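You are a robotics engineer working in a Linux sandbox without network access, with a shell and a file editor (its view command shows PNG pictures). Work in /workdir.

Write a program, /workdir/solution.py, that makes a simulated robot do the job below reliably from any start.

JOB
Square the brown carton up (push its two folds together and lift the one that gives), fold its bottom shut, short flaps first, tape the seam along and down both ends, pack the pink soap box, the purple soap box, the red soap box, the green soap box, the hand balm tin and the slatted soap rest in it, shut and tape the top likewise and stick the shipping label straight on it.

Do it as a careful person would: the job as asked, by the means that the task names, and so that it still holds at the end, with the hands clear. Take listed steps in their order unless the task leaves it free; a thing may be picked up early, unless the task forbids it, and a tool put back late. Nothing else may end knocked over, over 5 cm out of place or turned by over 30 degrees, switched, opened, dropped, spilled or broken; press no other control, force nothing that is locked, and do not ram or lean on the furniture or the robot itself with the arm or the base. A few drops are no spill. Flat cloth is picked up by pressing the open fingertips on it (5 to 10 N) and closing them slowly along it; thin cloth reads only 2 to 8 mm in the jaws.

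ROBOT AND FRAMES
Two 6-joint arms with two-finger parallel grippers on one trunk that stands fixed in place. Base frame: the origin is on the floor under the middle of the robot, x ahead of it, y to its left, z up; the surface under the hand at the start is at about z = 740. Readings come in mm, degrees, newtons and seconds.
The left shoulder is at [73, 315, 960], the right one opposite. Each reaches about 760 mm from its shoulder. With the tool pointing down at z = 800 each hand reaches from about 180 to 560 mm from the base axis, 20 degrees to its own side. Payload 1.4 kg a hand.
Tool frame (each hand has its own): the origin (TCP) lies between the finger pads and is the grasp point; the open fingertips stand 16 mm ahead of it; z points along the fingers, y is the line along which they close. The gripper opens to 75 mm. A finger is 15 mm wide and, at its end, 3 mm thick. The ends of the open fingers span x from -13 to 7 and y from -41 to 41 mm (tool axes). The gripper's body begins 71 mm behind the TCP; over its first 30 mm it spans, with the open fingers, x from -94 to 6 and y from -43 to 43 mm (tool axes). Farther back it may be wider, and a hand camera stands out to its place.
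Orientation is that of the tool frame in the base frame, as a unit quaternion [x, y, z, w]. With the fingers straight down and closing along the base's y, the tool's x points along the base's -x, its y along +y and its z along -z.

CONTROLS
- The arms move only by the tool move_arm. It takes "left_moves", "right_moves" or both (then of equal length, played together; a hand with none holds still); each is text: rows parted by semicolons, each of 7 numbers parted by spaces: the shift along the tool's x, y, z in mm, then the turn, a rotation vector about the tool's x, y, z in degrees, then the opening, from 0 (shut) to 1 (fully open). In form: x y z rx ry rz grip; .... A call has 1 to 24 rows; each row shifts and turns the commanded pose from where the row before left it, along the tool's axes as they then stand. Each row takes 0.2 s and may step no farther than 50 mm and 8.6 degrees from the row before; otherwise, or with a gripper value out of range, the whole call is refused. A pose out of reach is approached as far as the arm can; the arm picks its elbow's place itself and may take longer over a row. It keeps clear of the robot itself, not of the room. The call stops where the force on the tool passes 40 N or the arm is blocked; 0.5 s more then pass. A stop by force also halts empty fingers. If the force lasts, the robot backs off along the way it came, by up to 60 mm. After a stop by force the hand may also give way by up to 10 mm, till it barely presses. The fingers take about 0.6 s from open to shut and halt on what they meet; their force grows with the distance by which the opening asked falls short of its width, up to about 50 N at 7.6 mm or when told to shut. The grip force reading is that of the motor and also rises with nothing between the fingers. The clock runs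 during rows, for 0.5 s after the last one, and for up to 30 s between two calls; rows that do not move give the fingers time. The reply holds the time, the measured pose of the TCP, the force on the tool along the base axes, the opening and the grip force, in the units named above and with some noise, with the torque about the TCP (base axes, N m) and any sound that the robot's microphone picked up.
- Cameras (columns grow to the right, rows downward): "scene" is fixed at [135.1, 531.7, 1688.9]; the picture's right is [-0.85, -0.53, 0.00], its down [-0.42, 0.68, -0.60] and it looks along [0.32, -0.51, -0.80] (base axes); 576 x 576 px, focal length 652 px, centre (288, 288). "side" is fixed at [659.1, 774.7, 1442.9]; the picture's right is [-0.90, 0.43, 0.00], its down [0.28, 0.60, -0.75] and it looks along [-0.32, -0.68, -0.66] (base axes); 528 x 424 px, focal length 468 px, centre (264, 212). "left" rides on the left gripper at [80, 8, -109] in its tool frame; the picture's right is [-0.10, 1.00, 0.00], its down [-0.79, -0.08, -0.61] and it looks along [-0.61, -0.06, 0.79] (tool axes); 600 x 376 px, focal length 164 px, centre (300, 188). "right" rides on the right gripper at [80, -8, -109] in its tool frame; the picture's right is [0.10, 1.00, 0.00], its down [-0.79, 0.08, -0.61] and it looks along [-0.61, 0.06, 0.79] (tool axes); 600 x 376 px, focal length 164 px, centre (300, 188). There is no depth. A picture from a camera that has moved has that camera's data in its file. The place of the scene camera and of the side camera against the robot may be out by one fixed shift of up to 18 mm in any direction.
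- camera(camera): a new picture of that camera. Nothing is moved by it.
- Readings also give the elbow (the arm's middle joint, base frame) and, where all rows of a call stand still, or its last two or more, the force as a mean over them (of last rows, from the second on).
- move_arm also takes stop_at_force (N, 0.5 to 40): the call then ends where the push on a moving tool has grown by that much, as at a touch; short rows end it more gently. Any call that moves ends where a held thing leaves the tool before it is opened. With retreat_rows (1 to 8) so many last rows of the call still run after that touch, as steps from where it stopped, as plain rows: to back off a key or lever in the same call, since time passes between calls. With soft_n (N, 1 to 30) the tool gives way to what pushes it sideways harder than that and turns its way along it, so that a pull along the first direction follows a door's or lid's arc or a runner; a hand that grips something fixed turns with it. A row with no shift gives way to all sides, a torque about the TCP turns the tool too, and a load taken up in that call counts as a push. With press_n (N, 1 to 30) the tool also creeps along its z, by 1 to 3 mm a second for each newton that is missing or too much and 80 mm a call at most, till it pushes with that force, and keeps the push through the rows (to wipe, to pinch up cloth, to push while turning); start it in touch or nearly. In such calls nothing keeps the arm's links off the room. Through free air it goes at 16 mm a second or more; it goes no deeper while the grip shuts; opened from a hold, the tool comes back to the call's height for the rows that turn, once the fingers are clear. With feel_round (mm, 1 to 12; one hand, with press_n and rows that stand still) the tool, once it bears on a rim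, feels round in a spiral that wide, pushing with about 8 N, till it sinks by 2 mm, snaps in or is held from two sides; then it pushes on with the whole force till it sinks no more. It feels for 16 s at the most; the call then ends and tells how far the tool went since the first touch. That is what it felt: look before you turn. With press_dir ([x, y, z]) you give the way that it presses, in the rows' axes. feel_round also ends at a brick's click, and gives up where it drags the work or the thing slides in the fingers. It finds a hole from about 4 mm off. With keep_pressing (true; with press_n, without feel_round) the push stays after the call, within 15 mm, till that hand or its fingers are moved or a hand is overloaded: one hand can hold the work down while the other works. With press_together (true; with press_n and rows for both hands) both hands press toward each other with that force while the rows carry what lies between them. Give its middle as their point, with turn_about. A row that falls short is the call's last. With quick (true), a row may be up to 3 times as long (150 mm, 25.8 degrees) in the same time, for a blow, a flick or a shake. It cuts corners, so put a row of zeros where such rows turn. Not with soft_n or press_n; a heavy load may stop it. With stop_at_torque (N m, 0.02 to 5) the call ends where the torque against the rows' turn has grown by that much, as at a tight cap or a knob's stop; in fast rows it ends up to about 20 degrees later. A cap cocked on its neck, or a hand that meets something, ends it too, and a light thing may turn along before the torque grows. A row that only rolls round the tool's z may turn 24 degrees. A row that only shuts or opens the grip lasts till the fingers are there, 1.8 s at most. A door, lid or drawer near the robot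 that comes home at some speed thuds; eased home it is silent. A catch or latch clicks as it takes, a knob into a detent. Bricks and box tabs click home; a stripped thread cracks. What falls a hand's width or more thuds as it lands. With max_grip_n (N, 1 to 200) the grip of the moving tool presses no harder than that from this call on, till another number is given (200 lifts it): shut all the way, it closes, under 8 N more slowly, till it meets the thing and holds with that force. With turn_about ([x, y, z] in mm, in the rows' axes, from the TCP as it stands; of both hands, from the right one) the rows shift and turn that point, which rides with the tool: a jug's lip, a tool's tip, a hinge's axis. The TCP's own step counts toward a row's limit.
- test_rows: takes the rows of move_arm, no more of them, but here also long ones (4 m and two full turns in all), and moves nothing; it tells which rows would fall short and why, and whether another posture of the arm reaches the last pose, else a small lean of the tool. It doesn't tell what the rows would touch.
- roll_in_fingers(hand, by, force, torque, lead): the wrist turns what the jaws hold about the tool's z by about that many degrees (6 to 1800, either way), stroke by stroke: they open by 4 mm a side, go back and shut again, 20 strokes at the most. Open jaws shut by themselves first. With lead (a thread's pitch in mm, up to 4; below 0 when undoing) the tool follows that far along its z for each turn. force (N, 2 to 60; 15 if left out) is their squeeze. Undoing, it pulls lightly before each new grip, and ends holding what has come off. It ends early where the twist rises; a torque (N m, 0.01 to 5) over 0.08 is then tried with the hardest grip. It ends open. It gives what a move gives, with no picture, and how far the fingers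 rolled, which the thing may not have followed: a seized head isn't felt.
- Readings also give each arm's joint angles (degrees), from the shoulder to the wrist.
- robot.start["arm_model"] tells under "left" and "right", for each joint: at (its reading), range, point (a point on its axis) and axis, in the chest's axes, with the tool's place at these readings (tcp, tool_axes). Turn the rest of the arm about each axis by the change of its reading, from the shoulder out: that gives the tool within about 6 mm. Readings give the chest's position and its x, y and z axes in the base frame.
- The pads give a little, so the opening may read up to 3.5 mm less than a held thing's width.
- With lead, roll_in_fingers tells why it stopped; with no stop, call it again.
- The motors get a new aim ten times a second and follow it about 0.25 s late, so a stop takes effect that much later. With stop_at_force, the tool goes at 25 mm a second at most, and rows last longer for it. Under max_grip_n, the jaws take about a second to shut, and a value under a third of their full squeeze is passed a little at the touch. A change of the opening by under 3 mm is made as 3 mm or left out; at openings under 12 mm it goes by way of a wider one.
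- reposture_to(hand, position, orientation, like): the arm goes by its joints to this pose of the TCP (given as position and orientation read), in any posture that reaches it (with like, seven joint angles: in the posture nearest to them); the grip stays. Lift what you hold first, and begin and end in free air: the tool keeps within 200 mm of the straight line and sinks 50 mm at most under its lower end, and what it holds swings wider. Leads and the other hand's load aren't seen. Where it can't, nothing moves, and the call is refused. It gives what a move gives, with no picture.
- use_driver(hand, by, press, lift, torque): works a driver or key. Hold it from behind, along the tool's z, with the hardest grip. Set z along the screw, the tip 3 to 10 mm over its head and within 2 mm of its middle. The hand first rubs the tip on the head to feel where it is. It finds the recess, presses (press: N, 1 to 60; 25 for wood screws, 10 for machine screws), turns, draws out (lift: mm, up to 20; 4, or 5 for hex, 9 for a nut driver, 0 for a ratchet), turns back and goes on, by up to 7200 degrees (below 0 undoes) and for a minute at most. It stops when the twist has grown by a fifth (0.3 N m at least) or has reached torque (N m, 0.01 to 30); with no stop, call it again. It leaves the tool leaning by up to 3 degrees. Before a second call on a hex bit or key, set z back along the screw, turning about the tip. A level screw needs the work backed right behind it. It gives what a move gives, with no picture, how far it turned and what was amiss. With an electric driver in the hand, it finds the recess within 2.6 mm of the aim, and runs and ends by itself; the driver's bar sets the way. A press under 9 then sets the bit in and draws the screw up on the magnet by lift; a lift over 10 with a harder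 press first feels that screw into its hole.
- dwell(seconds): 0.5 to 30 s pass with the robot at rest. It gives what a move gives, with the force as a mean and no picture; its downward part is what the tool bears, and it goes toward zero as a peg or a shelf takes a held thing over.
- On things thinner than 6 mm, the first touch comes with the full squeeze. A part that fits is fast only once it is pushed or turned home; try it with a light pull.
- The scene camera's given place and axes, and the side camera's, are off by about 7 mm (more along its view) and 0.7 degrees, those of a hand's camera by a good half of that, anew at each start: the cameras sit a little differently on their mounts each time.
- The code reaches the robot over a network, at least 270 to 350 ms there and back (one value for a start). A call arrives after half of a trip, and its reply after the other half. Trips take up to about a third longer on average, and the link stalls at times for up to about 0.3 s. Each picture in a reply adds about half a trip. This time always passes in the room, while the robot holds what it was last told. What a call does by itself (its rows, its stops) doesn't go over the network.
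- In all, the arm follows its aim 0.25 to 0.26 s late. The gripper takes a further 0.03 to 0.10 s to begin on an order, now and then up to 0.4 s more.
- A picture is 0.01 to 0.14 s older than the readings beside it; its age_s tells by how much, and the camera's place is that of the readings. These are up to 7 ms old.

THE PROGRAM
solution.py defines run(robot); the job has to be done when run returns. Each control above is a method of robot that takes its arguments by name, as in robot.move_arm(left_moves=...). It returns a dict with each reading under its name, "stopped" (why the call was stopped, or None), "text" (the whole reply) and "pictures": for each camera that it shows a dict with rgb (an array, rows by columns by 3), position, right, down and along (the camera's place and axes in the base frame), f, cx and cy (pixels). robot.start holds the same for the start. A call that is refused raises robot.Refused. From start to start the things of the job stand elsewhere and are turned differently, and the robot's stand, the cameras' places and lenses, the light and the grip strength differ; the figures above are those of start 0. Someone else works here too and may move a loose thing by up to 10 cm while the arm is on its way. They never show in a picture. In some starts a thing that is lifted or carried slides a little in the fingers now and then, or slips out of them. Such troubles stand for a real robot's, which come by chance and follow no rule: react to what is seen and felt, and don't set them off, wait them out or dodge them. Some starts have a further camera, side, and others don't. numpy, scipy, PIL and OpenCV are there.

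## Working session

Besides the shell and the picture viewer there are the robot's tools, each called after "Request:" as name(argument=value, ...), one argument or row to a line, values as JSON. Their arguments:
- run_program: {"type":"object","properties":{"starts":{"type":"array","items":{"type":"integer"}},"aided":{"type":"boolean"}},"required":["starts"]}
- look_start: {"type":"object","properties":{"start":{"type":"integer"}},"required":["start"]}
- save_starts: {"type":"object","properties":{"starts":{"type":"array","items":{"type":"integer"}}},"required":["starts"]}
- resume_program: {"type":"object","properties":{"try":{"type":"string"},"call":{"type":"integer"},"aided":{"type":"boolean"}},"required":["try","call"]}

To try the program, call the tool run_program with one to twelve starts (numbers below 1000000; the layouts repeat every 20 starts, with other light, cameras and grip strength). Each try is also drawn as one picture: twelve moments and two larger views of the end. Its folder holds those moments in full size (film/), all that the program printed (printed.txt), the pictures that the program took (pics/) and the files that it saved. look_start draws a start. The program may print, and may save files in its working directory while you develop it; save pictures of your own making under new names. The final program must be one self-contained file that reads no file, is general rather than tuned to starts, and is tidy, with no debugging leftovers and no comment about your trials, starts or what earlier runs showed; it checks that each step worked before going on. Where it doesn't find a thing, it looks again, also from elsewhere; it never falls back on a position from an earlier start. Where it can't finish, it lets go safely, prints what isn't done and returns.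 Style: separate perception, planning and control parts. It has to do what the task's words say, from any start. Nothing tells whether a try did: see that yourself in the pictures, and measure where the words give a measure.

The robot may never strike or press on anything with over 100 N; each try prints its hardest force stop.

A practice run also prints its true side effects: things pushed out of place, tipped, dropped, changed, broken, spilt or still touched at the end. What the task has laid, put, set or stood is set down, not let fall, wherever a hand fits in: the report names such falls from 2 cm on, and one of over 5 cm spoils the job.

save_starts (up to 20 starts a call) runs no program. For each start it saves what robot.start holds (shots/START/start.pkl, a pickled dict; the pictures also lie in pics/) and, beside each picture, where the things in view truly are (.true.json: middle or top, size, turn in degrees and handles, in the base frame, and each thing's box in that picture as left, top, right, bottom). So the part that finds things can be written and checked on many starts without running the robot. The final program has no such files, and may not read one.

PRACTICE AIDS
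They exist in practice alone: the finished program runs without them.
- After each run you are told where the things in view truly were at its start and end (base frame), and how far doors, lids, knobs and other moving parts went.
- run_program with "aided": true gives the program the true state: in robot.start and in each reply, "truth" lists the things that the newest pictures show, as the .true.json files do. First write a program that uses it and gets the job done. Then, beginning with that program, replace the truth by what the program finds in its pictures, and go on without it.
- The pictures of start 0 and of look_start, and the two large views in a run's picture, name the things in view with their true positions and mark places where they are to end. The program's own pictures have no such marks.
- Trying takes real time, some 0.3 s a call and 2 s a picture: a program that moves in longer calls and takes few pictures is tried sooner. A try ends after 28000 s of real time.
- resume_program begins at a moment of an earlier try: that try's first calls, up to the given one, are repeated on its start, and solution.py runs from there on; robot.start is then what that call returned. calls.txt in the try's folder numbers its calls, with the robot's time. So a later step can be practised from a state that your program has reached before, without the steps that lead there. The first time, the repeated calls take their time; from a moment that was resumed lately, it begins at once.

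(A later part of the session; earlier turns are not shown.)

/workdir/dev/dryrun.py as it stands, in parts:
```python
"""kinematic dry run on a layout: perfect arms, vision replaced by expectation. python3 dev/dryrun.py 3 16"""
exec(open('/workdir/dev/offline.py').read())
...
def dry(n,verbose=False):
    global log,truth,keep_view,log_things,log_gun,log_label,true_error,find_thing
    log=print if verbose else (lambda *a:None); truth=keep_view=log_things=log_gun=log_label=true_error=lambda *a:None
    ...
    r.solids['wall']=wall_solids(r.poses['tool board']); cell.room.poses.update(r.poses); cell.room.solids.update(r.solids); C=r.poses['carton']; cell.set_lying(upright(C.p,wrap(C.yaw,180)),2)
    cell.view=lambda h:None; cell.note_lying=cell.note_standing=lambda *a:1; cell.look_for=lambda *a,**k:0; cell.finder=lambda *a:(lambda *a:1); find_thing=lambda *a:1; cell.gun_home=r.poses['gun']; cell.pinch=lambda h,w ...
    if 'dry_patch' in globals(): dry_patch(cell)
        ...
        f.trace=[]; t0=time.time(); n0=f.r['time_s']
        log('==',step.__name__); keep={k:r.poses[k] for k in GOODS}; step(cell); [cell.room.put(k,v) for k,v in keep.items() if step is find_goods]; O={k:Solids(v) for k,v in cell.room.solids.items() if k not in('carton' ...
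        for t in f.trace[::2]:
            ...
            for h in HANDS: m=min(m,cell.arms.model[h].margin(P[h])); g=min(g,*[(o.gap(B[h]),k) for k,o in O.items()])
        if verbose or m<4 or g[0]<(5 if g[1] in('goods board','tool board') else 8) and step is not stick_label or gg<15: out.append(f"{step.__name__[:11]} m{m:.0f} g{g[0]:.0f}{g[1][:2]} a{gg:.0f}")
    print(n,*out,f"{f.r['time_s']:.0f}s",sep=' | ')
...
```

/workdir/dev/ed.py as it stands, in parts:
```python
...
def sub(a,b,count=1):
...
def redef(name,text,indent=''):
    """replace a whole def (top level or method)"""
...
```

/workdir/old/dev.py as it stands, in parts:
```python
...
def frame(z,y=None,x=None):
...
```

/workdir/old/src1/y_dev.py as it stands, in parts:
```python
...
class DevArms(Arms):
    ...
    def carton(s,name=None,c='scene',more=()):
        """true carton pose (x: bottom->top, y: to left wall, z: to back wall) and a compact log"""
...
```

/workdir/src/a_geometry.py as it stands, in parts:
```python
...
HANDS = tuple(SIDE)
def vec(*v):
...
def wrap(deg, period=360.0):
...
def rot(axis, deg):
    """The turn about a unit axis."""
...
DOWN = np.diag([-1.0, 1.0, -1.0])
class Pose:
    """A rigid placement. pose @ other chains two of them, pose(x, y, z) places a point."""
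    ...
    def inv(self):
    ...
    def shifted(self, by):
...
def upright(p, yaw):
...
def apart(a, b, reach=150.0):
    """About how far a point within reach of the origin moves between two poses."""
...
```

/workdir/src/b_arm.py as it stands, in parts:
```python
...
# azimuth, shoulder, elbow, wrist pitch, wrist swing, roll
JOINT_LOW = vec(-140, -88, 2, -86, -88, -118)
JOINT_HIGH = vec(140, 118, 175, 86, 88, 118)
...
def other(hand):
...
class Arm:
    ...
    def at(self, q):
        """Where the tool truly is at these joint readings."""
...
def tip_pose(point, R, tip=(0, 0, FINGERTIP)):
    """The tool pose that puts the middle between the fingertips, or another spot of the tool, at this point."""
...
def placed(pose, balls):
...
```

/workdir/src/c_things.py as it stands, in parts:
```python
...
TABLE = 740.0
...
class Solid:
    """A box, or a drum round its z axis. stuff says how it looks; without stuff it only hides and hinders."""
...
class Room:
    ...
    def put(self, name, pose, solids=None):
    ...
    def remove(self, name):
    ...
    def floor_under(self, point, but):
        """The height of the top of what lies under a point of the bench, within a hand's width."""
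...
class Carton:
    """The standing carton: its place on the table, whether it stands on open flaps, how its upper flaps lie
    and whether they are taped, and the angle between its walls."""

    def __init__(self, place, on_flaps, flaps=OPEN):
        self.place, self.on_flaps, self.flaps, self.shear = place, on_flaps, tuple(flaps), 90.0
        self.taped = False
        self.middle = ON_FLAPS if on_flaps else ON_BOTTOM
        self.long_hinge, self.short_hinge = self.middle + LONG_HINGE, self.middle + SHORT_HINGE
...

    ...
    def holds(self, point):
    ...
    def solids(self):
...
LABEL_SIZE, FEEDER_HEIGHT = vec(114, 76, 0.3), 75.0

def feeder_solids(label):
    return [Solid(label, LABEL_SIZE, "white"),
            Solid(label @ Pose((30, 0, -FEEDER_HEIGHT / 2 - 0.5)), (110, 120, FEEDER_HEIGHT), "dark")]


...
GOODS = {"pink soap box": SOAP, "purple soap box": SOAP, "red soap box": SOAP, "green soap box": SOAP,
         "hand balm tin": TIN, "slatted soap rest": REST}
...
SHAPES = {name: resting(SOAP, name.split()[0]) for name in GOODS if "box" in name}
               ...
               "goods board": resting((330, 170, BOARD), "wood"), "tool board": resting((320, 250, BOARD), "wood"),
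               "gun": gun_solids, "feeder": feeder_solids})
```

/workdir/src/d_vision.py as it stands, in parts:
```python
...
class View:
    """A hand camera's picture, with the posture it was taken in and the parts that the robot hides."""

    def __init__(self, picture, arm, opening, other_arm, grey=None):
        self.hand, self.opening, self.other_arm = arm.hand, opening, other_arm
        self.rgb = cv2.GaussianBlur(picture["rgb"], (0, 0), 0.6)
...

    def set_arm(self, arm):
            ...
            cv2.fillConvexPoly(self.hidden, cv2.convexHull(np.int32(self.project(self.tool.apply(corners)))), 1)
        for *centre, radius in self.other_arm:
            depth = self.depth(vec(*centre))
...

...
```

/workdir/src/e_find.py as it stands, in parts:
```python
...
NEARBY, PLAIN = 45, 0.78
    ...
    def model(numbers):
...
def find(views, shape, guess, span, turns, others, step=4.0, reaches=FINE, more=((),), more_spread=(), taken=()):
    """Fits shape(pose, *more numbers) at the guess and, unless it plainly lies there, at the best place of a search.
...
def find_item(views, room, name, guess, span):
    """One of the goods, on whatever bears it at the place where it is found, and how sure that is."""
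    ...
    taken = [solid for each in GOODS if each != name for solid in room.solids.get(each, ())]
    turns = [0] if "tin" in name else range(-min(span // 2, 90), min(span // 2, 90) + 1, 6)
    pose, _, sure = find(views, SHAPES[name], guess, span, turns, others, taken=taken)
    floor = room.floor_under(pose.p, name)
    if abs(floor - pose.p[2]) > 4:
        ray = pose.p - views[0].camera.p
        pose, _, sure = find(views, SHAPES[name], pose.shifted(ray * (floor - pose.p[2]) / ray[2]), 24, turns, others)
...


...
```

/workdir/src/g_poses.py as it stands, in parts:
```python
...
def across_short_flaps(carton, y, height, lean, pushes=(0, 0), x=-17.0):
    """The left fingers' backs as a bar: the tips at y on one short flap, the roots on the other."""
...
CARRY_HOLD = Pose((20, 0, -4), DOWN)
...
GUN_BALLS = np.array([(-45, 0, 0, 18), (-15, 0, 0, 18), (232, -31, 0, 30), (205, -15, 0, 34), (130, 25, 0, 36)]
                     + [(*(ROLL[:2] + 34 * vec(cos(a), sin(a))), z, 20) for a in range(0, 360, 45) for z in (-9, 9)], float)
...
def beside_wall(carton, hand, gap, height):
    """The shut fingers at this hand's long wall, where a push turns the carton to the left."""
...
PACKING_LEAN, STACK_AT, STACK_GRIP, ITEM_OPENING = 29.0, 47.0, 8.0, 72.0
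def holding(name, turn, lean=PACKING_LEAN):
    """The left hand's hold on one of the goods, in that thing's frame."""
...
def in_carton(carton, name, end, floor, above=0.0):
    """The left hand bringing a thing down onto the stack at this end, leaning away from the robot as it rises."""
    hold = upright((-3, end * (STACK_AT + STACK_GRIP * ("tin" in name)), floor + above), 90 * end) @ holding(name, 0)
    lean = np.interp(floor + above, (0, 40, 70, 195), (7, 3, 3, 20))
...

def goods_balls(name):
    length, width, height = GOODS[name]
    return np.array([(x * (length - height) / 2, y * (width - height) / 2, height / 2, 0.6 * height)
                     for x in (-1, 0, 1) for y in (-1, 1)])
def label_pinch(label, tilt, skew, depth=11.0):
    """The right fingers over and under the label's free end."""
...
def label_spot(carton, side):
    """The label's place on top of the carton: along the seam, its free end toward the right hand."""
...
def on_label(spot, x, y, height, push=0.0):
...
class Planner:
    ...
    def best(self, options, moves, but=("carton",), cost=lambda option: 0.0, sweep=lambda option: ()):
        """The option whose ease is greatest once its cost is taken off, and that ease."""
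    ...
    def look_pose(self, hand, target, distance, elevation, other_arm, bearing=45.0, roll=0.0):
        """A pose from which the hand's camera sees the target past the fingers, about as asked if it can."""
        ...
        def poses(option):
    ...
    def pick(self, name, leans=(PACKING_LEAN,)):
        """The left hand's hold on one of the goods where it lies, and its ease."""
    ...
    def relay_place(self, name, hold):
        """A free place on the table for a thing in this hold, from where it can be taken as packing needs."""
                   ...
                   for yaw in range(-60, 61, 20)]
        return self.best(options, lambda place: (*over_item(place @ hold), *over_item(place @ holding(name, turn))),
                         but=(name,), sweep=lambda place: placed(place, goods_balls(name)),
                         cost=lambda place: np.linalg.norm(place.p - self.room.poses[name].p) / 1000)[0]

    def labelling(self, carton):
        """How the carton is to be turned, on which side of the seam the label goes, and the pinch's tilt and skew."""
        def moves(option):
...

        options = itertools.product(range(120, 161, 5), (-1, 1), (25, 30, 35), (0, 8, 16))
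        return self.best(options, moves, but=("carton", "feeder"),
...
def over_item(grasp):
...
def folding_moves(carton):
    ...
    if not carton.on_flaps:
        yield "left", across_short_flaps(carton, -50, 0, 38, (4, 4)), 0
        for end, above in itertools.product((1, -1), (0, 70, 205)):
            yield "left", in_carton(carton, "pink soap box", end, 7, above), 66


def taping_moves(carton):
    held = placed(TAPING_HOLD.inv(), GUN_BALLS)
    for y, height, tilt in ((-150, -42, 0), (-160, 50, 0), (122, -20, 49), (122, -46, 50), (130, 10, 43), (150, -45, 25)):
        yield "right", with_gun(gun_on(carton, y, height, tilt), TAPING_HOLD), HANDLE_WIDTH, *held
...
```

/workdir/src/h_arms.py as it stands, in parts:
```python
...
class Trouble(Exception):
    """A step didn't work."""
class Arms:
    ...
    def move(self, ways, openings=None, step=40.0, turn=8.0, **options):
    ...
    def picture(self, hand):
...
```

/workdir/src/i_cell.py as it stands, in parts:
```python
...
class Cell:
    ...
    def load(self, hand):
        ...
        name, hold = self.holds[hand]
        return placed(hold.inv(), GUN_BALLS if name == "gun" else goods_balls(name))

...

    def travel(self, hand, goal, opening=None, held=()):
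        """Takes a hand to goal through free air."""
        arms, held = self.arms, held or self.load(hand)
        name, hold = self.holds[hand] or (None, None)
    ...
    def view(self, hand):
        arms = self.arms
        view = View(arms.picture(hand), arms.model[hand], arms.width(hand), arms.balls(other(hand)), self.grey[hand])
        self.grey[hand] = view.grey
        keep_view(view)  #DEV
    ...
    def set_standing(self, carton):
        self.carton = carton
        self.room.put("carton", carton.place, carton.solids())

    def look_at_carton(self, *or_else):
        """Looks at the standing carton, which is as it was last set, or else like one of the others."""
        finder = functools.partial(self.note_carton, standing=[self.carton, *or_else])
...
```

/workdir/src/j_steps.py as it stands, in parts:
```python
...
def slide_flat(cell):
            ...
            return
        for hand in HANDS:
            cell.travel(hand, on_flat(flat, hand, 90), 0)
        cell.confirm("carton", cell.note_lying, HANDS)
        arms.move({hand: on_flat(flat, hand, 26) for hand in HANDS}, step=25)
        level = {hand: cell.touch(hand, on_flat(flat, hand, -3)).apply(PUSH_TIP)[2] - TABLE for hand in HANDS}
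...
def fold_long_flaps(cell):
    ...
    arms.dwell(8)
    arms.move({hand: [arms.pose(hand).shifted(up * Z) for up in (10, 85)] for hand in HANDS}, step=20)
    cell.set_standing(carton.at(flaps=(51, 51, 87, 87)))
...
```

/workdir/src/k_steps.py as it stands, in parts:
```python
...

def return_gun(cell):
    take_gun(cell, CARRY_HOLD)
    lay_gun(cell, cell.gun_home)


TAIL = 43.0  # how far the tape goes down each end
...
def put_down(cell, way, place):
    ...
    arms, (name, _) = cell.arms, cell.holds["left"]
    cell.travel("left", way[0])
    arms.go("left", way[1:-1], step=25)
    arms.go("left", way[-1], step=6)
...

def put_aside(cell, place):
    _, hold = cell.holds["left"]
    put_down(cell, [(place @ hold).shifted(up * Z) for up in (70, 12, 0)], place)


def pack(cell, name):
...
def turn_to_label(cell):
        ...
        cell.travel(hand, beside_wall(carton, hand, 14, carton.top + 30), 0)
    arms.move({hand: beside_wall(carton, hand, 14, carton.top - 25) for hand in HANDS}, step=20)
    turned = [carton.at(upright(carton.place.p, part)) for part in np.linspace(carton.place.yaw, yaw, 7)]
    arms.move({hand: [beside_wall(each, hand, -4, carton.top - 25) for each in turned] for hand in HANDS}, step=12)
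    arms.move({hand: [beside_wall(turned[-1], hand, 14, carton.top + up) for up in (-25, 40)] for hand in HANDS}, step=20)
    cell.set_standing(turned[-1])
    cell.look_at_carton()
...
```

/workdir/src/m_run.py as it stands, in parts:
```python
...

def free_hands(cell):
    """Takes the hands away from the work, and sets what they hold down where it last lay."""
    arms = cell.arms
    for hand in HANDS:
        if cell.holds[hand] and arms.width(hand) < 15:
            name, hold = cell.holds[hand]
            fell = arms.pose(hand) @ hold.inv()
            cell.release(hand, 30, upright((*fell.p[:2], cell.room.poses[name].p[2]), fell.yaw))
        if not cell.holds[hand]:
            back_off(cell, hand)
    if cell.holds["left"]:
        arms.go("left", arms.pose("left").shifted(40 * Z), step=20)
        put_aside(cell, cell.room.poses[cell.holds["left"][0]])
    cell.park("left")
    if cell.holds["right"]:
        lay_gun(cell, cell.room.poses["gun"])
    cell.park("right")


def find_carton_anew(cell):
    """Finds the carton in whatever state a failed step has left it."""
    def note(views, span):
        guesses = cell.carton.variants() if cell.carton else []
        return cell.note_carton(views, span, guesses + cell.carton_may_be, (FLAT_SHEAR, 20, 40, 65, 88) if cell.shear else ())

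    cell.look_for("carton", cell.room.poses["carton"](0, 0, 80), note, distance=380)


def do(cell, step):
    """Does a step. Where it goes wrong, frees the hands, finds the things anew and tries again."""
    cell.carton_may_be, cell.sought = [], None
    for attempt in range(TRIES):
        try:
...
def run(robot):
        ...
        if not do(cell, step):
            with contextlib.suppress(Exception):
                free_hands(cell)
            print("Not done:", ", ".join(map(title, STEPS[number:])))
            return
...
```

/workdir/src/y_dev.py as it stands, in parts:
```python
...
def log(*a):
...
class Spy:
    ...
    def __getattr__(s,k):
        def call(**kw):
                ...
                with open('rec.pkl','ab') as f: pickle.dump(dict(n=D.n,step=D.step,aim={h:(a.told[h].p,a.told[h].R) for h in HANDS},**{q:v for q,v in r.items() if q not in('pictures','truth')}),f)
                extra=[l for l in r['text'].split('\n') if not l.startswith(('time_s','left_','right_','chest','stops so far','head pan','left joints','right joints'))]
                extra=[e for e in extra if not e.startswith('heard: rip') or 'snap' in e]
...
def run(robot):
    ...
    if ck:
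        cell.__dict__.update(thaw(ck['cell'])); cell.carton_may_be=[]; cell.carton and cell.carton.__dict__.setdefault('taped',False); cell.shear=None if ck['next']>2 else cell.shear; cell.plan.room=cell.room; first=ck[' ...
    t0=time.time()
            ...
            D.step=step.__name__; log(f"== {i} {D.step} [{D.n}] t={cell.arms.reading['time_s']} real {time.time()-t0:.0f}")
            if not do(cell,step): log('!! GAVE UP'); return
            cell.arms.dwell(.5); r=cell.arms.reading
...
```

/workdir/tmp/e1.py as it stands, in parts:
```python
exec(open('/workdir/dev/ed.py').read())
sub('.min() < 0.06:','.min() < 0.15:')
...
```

```bash
cd /workdir && cat dev/ed.py && python3 - <<'E'
exec(open('/workdir/dev/ed.py').read())
sub("JOINT_LOW = vec(-140, -88, 2, -86, -88, -118)","JOINT_LOW = vec(-140, -88, 26, -86, -88, -118)")
# --- goods: wider search, contents
sub('''    turns = [0] if "tin" in name else range(-min(span // 2, 90), min(span // 2, 90) + 1, 6)
    pose, _, sure = find(views, SHAPES[name], guess, span, turns, others, taken=taken)
''','''    turns = [0] if "tin" in name else range(-min(span // 2, 90), min(span // 2, 90) + 1, 6)
    pose, _, sure = find(views, SHAPES[name], guess, span, turns, others, taken=taken)
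    if sure < PLAIN and span == NEARBY:
        pose, sure = max((pose, sure), find_item(views, room, name, guess, 120), key=lambda result: result[1])
''')
sub('''    """The standing carton: its place on the table, whether it stands on open flaps, how its upper flaps lie
    and whether they are taped, and the angle between its walls."""
''','''    """The standing carton: its place on the table, whether it stands on open flaps, how its upper flaps lie
    and whether they are taped, the angle between its walls, and where in it the goods lie."""
''')
sub('''        self.taped = False
''','''        self.taped, self.contents = False, {}
''')
sub('''        self.room.put("carton", carton.place, carton.solids())
''','''        self.room.put("carton", carton.place, carton.solids())
        for name, place in carton.contents.items():
            self.room.put(name, carton.place @ place)
''')
redef('holding','''def holding(name, turn, lean=PACKING_LEAN, slant=0.0):
    """The left hand's hold on one of the goods, and the grasp that leads to it, both in that thing's frame.
    A grasp slanted across the thing reaches farther; the thing comes straight between the pads as they close."""
    tips = vec(STACK_GRIP * ("tin" not in name) * lean / PACKING_LEAN, 0, 3.5 + GOODS[name][2] / 5 + 0.35 * abs(slant))
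    return [upright((0, 0, 0), turn) @ tip_pose(tips, rot(X, aslant) @ rot(Y, -lean) @ DOWN) for aslant in (0, slant)]
''')
sub("90 * end) @ holding(name, 0)","90 * end) @ holding(name, 0)[0]")
redef('pick','''    def pick(self, name, leans=(PACKING_LEAN,), slants=(0, -7, 7)):
        """The left hand's hold and grasp on one of the goods where it lies, and their ease."""
        place = self.room.poses[name]
        turns = range(0, 360, 15) if "tin" in name else (0, 180)
        option, ease = self.best(itertools.product(turns, leans, slants), lambda o: over_item(place @ holding(name, *o)[1]),
                                 but=(name, "goods board"), cost=lambda o: abs(wrap(place.yaw + o[0] + 10)) / 1000 + abs(o[2]) / 25)
        return *holding(name, *option), ease
''','    ')
sub("*over_item(place @ holding(name, turn))),","*over_item(place @ holding(name, turn)[0])),")
redef('pick_up','''def pick_up(cell, name, hold, grasp):
    arms, width, cell.sought = cell.arms, GOODS[name][1], name

    def look():
        cell.confirm(name, cell.finder(name), ["left"])
        return cell.room.poses[name] @ grasp

    cell.travel("left", (cell.room.poses[name] @ grasp).shifted(70 * Z), ITEM_OPENING)
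    lower_fingers(arms, "left", cell.room.poses[name] @ grasp, 34, look)
    cell.pinch("left", name, width - 5, width + 7, force=10)
    cell.hold("left", name, hold)
    arms.go("left", (cell.room.poses[name] @ grasp).shifted(60 * Z), step=20)
''')
sub('''    cell.travel("left", way[0])
    arms.go("left", way[1:-1], step=25)''','''    arms.go("left", way[:-1], step=25)''')
redef('put_aside','''def put_aside(cell, place):
    way = [(place @ cell.holds["left"][1]).shifted(up * Z) for up in (70, 12, 0)]
    cell.travel("left", way[0])
    put_down(cell, way, place)
''')
sub('''    arms.go("left", way[:-1], step=25)''','''    arms.go("left", way[1:-1], step=25)''')
redef('pack','''def take_for_packing(cell, name):
    """Picks one of the goods up. If it can't be taken as packing needs, it is first set down elsewhere."""
    hold, grasp, ease = cell.plan.pick(name)
    log("   pick", name, f"{ease:.2f}")  #DEV
    if ease < 0.25:
        hold, grasp, ease = cell.plan.pick(name, (-10, 0, 10, 20, PACKING_LEAN), (0, -9, 9, -18, 18))
        if ease < -0.2:
            raise Trouble(f"the {name} is out of reach")
        pick_up(cell, name, hold, grasp)
        put_aside(cell, cell.plan.relay_place(name, hold))
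        hold, grasp, _ = cell.plan.pick(name)
    pick_up(cell, name, hold, grasp)


def pack(cell, name):
    """Sets one of the goods on the lower of two stacks in the carton, which the other hand's camera watches."""
    def way():
        return [in_carton(cell.carton, name, end, floor, above) for above in (*np.linspace(212 - floor, 12, 6), 1)]

    room = cell.room
    if not cell.carton.holds(room.poses[name].p):
        make_room(cell, packing_moves, move_to_fold)
        cell.travel("right", cell.plan.look_pose("right", cell.carton.place(0, 0, 80), 400, 35, cell.balls("left"), -25), 0)
        floor, end = min((room.floor_under(cell.carton.place(-3, end * STACK_AT, 0), name) - TABLE, end) for end in (-1, 1))
        take_for_packing(cell, name)
        cell.travel("left", way()[0])
        cell.confirm("carton", cell.note_standing, HANDS)
        put_down(cell, way(), cell.carton.place @ upright((-3, end * STACK_AT, floor), 90))
        if not cell.finder(name)([cell.view("left")], 30):
            cell.look_for_thing(name)
        if not cell.carton.holds(room.poses[name].p):
            raise Trouble(f"the {name} isn't in the carton")
    cell.carton.contents[name] = cell.carton.place.inv() @ room.poses[name]
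''')
sub('''        yield "left", across_short_flaps(carton, -50, 0, 38, (4, 4)), 0
        for end, above in itertools.product((1, -1), (0, 70, 205)):
            yield "left", in_carton(carton, "pink soap box", end, 7, above), 66
''','''        yield "left", across_short_flaps(carton, -50, 0, 38, (4, 4)), 0
        yield from packing_moves(carton)


def packing_moves(carton):
    for end, above in itertools.product((1, -1), (0, 70, 205)):
        yield "left", in_carton(carton, "pink soap box", end, 7, above), 66
''')
E
grep -n "look_pose" src/*.py
```

```text
import glob
def sub(a,b,count=1):
    hits=[p for p in sorted(glob.glob('/workdir/src/*.py')) if a in open(p).read()]
    assert len(hits)==1,(hits,a[:80]); s=open(hits[0]).read(); assert s.count(a)==count,(s.count(a),a[:80]); open(hits[0],'w').write(s.replace(a,b))
def redef(name,text,indent=''):
    """replace a whole def (top level or method)"""
    import re
    pat=re.compile(r'^'+indent+r'(?:def|class) '+name+r'[(:].*?(?=\n+'+(r'    (?:def |@)|\n\n\n\S|\Z' if indent else r'\S|\n*\Z')+')',re.S|re.M)
    hits=[p for p in sorted(glob.glob('/workdir/src/*.py')) if pat.search(open(p).read())]
    assert len(hits)==1,(hits,name); s=open(hits[0]).read(); open(hits[0],'w').write(pat.sub(lambda m:text.strip('\n'),s,1))
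src/g_poses.py:257:    def look_pose(self, hand, target, distance, elevation, other_arm, bearing=45.0, roll=0.0):
src/i_cell.py:64:            self.travel(hand, self.plan.look_pose(hand, target, distance, elevation, self.balls(other(hand))), 0)
src/k_steps.py:144:        cell.travel("left", cell.plan.look_pose("left", gun(170, 0, 0), 290, 15, cell.balls("right"),
src/k_steps.py:294:        cell.travel("right", cell.plan.look_pose("right", cell.carton.place(0, 0, 80), 400, 35, cell.balls("left"), -25), 0)
```

```bash
cd /workdir && python3 - <<'E'
exec(open('/workdir/dev/ed.py').read())
sub('cell.balls("left"), -25), 0)','cell.balls("left"), 80), 0)')
sub('''def feeder_solids(label):
    return [Solid(label, LABEL_SIZE, "white"),
            Solid(label @ Pose((30, 0, -FEEDER_HEIGHT / 2 - 0.5)), (110, 120, FEEDER_HEIGHT), "dark")]
''','''def label_solids(label):
    return [Solid(label, LABEL_SIZE, "white")]


def feeder_solids(label):
    return label_solids(label) + [Solid(label @ Pose((30, 0, -FEEDER_HEIGHT / 2 - 0.5)), (110, 120, FEEDER_HEIGHT), "dark")]
''')
sub('''"gun": gun_solids, "feeder": feeder_solids})''','''"gun": gun_solids, "feeder": feeder_solids, "label": label_solids})''')
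sub('''def goods_balls(name):
    length, width, height = GOODS[name]
''','''def load_balls(name):
    """Balls that cover a thing that is carried, in its own frame."""
    if name not in GOODS:
        return GUN_BALLS if name == "gun" else np.array([(-17, 0, 0, 40), (23, 0, -8, 40)], float)
    length, width, height = GOODS[name]
''')
sub("placed(place, goods_balls(name))","placed(place, load_balls(name))")
sub('''GUN_BALLS if name == "gun" else goods_balls(name))''','''load_balls(name))''')
sub('''    def travel(self, hand, goal, opening=None, held=()):
        """Takes a hand to goal through free air."""
        arms, held = self.arms, held or self.load(hand)''','''    def travel(self, hand, goal, opening=None):
        """Takes a hand to goal through free air."""
        arms, held = self.arms, self.load(hand)''')
sub('''        view = View(arms.picture(hand), arms.model[hand], arms.width(hand), arms.balls(other(hand)), self.grey[hand])
''','''        in_the_way = np.vstack([arms.balls(other(hand)), placed(arms.pose(hand), self.load(hand))])
        view = View(arms.picture(hand), arms.model[hand], arms.width(hand), in_the_way, self.grey[hand])
''')
sub("def __init__(self, picture, arm, opening, other_arm, grey=None):\n        self.hand, self.opening, self.other_arm = arm.hand, opening, other_arm",
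    "def __init__(self, picture, arm, opening, in_the_way, grey=None):\n        self.hand, self.opening, self.in_the_way = arm.hand, opening, in_the_way")
sub("in self.other_arm:","in self.in_the_way:")
sub('''    for hand in HANDS:
        cell.travel(hand, beside_wall(carton, hand, 14, carton.top + 30), 0)
''','''    for hand in HANDS:
        cell.travel(hand, beside_wall(carton, hand, 14, carton.top + 50), 0)
    cell.confirm("carton", cell.note_standing, HANDS)
''')
sub('''    arms.move({hand: beside_wall(carton, hand, 14, carton.top - 25) for hand in HANDS}, step=20)
    turned = [carton.at(upright(carton.place.p, part)) for part in np.linspace(carton.place.yaw, yaw, 7)]
''','''    turned = [carton.at(upright(carton.place.p, part)) for part in np.linspace(carton.place.yaw, yaw, 7)]
    cell.carton_may_be = turned[3::3]
    arms.move({hand: beside_wall(carton, hand, 14, carton.top - 25) for hand in HANDS}, step=20)
''')
redef('stick_label','''def peel_label(cell, tilt, skew):
    arms = cell.arms
    cell.look_for_thing("feeder")
    label = cell.room.poses["feeder"]
    cell.travel("right", label_pinch(label, tilt, skew, -30), 30)
    arms.approach("right", label_pinch(label, tilt, skew, -10), label_pinch(label, tilt, skew), step=10)
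    cell.pinch("right", "label", -1, 2.5)
    cell.hold("right", "label", label_pinch(Pose(), tilt, skew))
    log_label(cell, "pinched", label)  #DEV
    arms.go("right", [label_pinch(label.shifted(up * Z), tilt, skew, depth) for up, depth in ((10, 3), (30, -27))], step=7)
    arms.go("right", label_pinch(label.shifted(90 * Z), tilt, skew, -47), step=20)


def lay_label(cell, side):
    """Brings the label over the carton, presses its far half on with the left fingers, and lets go of the near one."""
    arms, (_, hold) = cell.arms, cell.holds["right"]
    spot = label_spot(cell.carton, side)
    cell.travel("right", spot.shifted(80 * Z) @ hold)
    cell.travel("left", on_label(spot, 85, 0, 110), 0)
    cell.confirm("carton", cell.note_standing, HANDS)
    spot = label_spot(cell.carton, side)
    arms.go("right", [spot.shifted(up * Z) @ hold for up in (40, 7)], step=10)
    log_label(cell, "down", spot)  #DEV
    arms.go("left", on_label(spot, 35, 0, 50))
    arms.go("left", [on_label(spot, 35, 0, 0), on_label(spot, 35, 0, 0, 8)], step=10)
    cell.release("right", 14, spot)
    holding_pose = arms.aim("right")
    arms.go("right", [holding_pose.shifted(spot.R @ away) for away in ((-15, 0, 3), (-40, 0, 10))], step=6)
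    arms.go("right", holding_pose.shifted(spot.R @ (-90, 0, 50)), step=20)
    arms.go("left", [on_label(spot, 35, 0, 0), on_label(spot, 35, 0, 20)], step=15)


def press_label(cell):
    arms, spot = cell.arms, cell.room.poses["label"]
    for x in (0, -40):
        arms.go("left", [on_label(spot, x, 0, *press) for press in ((20, 0), (0, 0), (0, 8), (0, 0), (20, 0))], step=15)
    arms.go("left", on_label(spot, -40, 0, 70))
    log_label(cell, "end", spot)  #DEV


def stick_label(cell):
    if "label" not in cell.room.solids:
        if not cell.holds["right"] and cell.plan.labelling(cell.carton, [cell.carton.place.yaw])[1] < -0.2:
            turn_to_label(cell)
        (_, side, tilt, skew), _ = cell.plan.labelling(cell.carton, [cell.carton.place.yaw])
        if not cell.holds["right"]:
            peel_label(cell, tilt, skew)
        lay_label(cell, side)
        press_label(cell)
    views = cell.look_at_carton()
    cell.park(*HANDS)
    if not cell.finder("label")(views, NEARBY) and not cell.finder("label")(views, 135):
        cell.room.remove("label")
        raise Trouble("the label isn't on the carton")
    if abs(wrap(cell.room.poses["label"].yaw - cell.carton.place.yaw, 90)) > 5:
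        print("The label isn't straight.")
''')
sub('''    def labelling(self, carton):
        """How the carton is to be turned, on''','''    def labelling(self, carton, yaws=range(120, 161, 5)):
        """To which of the yaws the carton is to be turned, on''')
sub("options = itertools.product(range(120, 161, 5), (-1, 1)","options = itertools.product(yaws, (-1, 1)")
redef('free_hands','''def free_hands(cell):
    """Takes the hands away from the work, and sets down what they hold, save the label."""
    arms = cell.arms
    for hand in HANDS:
        name, hold = cell.holds[hand] or (None, None)
        if name and name != "label" and arms.width(hand) < 15:
            fell = arms.pose(hand) @ hold.inv()
            cell.release(hand, 30, upright((*fell.p[:2], cell.room.poses[name].p[2]), fell.yaw))
        if not cell.holds[hand]:
            back_off(cell, hand)
    if cell.holds["left"]:
        arms.go("left", arms.pose("left").shifted(40 * Z), step=20)
        put_aside(cell, cell.plan.relay_place(*cell.holds["left"]))
    cell.park("left")
    if cell.holds["right"] and cell.holds["right"][0] == "gun":
        lay_gun(cell, cell.room.poses["gun"])
    cell.park("right")


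def clear_up(cell):
    """Leaves the bench in order when the job can't be finished."""
    free_hands(cell)
    if cell.holds["right"]:
        back = cell.room.poses["feeder"].shifted(5 * Z) @ cell.holds["right"][1]
        cell.travel("right", back.shifted(70 * Z))
        cell.arms.go("right", back, step=10)
        cell.release("right", 20, cell.room.poses["feeder"])
        cell.arms.go("right", back @ Pose(-60 * Z), step=10)
    if cell.gun_home:
        return_gun(cell)
    cell.park("right")
''')
sub('''            with contextlib.suppress(Exception):
                free_hands(cell)
''','''            with contextlib.suppress(Exception):
                clear_up(cell)
''')
redef('return_gun','''def return_gun(cell):
    if apart(cell.room.poses["gun"], cell.gun_home) > 25:
        take_gun(cell, CARRY_HOLD)
        lay_gun(cell, cell.gun_home)
''')
sub("cell.carton and cell.carton.__dict__.setdefault('taped',False);","cell.carton and (cell.carton.__dict__.setdefault('taped',False),cell.carton.__dict__.setdefault('contents',{}));")
sub("""            if not do(cell,step): log('!! GAVE UP'); return""","""            if not do(cell,step): log('!! GAVE UP'); clear_up(cell); return""")
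sub("""if not l.startswith(('time_s','left_','right_','chest','stops so far','head pan','left joints','right joints'))]""","""if not l.startswith(('time_s','left_','right_','chest','stops so far','head pan','left joints','right joints'))]""")
s=open('dev/dryrun.py').read()
s=s.replace("true_error,find_thing","true_error,find_thing,find_held_gun,tape_contrast").replace("cell.view=lambda h:None;","find_held_gun=lambda v,g,*a:(g,1); tape_contrast=lambda *a:np.ones(3); cell.view=lambda h:None;")
s=s.replace("if step is find_goods]","if step is find_goods]")
open('dev/dryrun.py','w').write(s)
E
./mk && time ./dr
```

```text
0 | fold_long_f m-1 g99 a27 | fetch_gun m-99 g9to a35 | tape_seam m-99 g2to a16 | tape_seam m10 g2to a18 | 507s
1 | fold_long_f m-1 g99 a27 | fetch_gun m-99 g9to a41 | tape_seam m-99 g1to a20 | tape_seam m10 g1to a15 | 510s
2 | fold_long_f m-1 g99 a27 | fetch_gun m-99 g9to a49 | tape_seam m-99 g2to a16 | tape_seam m10 g2to a18 | 531s
3 | fold_long_f m-1 g99 a27 | fetch_gun m-99 g9to a35 | tape_seam m-99 g1to a20 | tape_seam m10 g1to a15 | 518s
4 | fold_long_f m-99 g99 a27 | fetch_gun m-99 g9to a49 | tape_seam m-99 g2to a14 | pack the pi m3 g8go a79 | tape_seam m10 g2to a15 | stick_label m2 g-3la a57 | 533s
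5 | fold_long_f m-1 g99 a27 | fetch_gun m-99 g9to a37 | tape_seam m-99 g2to a16 | tape_seam m10 g1to a18 | stick_label m2 g-3la a57 | 512s
6 | tape_seam m9 g1to a23 | turn_on_end m4 g20ro a99 | tape_seam m10 g1to a15 | 535s
7 | square_up m10 g0ro a94 | tape_seam m9 g1to a23 | turn_on_end m4 g20ro a99 | tape_seam m10 g1to a18 | 539s
8 | fold_long_f m-1 g99 a27 | fetch_gun m-99 g9to a39 | tape_seam m-99 g0to a16 | tape_seam m10 g0to a18 | stick_label m3 g-3la a62 | 513s
9 | fold_long_f m-1 g99 a27 | fetch_gun m-99 g9to a36 | tape_seam m-99 g1to a16 | tape_seam m10 g1to a15 | 524s
10 | fold_long_f m-1 g99 a27 | fetch_gun m-99 g9to a34 | tape_seam m-99 g1to a20 | tape_seam m10 g1to a15 | 508s
11 | fold_long_f m-1 g99 a27 | fetch_gun m-99 g9to a38 | tape_seam m-99 g1to a16 | tape_seam m10 g1to a15 | 514s
12 | fold_long_f m-1 g99 a27 | fetch_gun m-99 g9to a35 | tape_seam m-99 g2to a20 | tape_seam m10 g2to a18 | 522s
13 | fold_long_f m-1 g99 a27 | fetch_gun m-99 g9to a43 | tape_seam m-99 g1to a20 | tape_seam m10 g1to a15 | 509s
14 | tape_seam m9 g2to a23 | turn_on_end m2 g15ro a99 | tape_seam m10 g2to a15 | 540s
15 | fold_long_f m-1 g99 a27 | fetch_gun m-99 g9to a34 | tape_seam m-99 g2to a16 | tape_seam m10 g2to a18 | 518s
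16 | tape_seam m8 g2to a19 | tape_seam m10 g-4ro a16 | turn_to_lab m13 g49ro a4 | stick_label m10 g-3la a11 | 533s
17 | square_up m10 g-1ro a93 | stand_up m6 g1ro a99 | tape_seam m9 g2to a19 | turn_on_end m2 g15ro a99 | tape_seam m10 g2to a18 | 545s
18 | fold_long_f m-1 g99 a27 | fetch_gun m-99 g9to a43 | tape_seam m-99 g1to a20 | tape_seam m10 g1to a15 | 504s
19 | fold_long_f m-1 g99 a27 | fetch_gun m-99 g9to a40 | tape_seam m-99 g1to a20 | tape_seam m10 g2to a15 | 517s
real	1m35.939s
user	3m9.514s
sys	0m0.159s
```

```bash
cd /workdir && python3 dev/dryrun.py 0 -v 2>&1 | sed -n '/== turn_to_tape/,/== fetch_gun/p' | head -24 | cut -c1-150; python3 dev/dryrun.py 4 -v 2>&1 | sed -n '/== turn_to_label/,$p' | head -12 | cut -c1-150
```

```text
== turn_to_tape
   taping place (430,-40,60.0)
== fold_long_flaps
   flaps 94 [ 0. -0.  0.] [0. 0. 0.]
  LOW 86.2 left [446.8  -6.7 997.9] [-28.1  47.3  37.7  86.8 -45.4  92.6]
== fetch_gun
== turn_to_tape
   taping place (430,5,60.0)
== fold_long_flaps
   flaps 94 [ 0. -0. -0.] [-0.  0.  0.]
== tape_seam
   astray right 25
   holds at [  6.5 101.4 -26.7]
   astray right 39
   tape [100. 100. 100.]
== return_gun
   astray right 17
== turn_to_label
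   label plan 140 [1, 25, 0] 0.73
== stick_label
0 | square_up m10 g9to a99 | stand_up m5 g17ro a99 | overbend_sh m8 g99 a21 | fold_over_s m10 g82ro a69 | turn_to_tap m10 g99 a99 | fold_long_f m-1 g9
== turn_to_label
   label plan 135 [1, 30, 8] 0.71
== stick_label
  LOW 506.0 right [ 349.2 -351.   834. ] [-33.9  17.3 172.7 -65.4  28.9  71.4]
4 | square_up m10 g18to a99 | stand_up m5 g16ro a99 | overbend_sh m8 g99 a26 | fold_over_s m10 g82ro a69 | turn_to_tap m10 g99 a99 | fold_long_f m-99 
```

```bash
cd /workdir && python3 - <<'E'
exec(open('/workdir/dev/ed.py').read())
sub("for up in (10, 85)] for hand in HANDS}","for up in (10, 65)] for hand in HANDS}")
E
./mk
```

```text
(no output)
```

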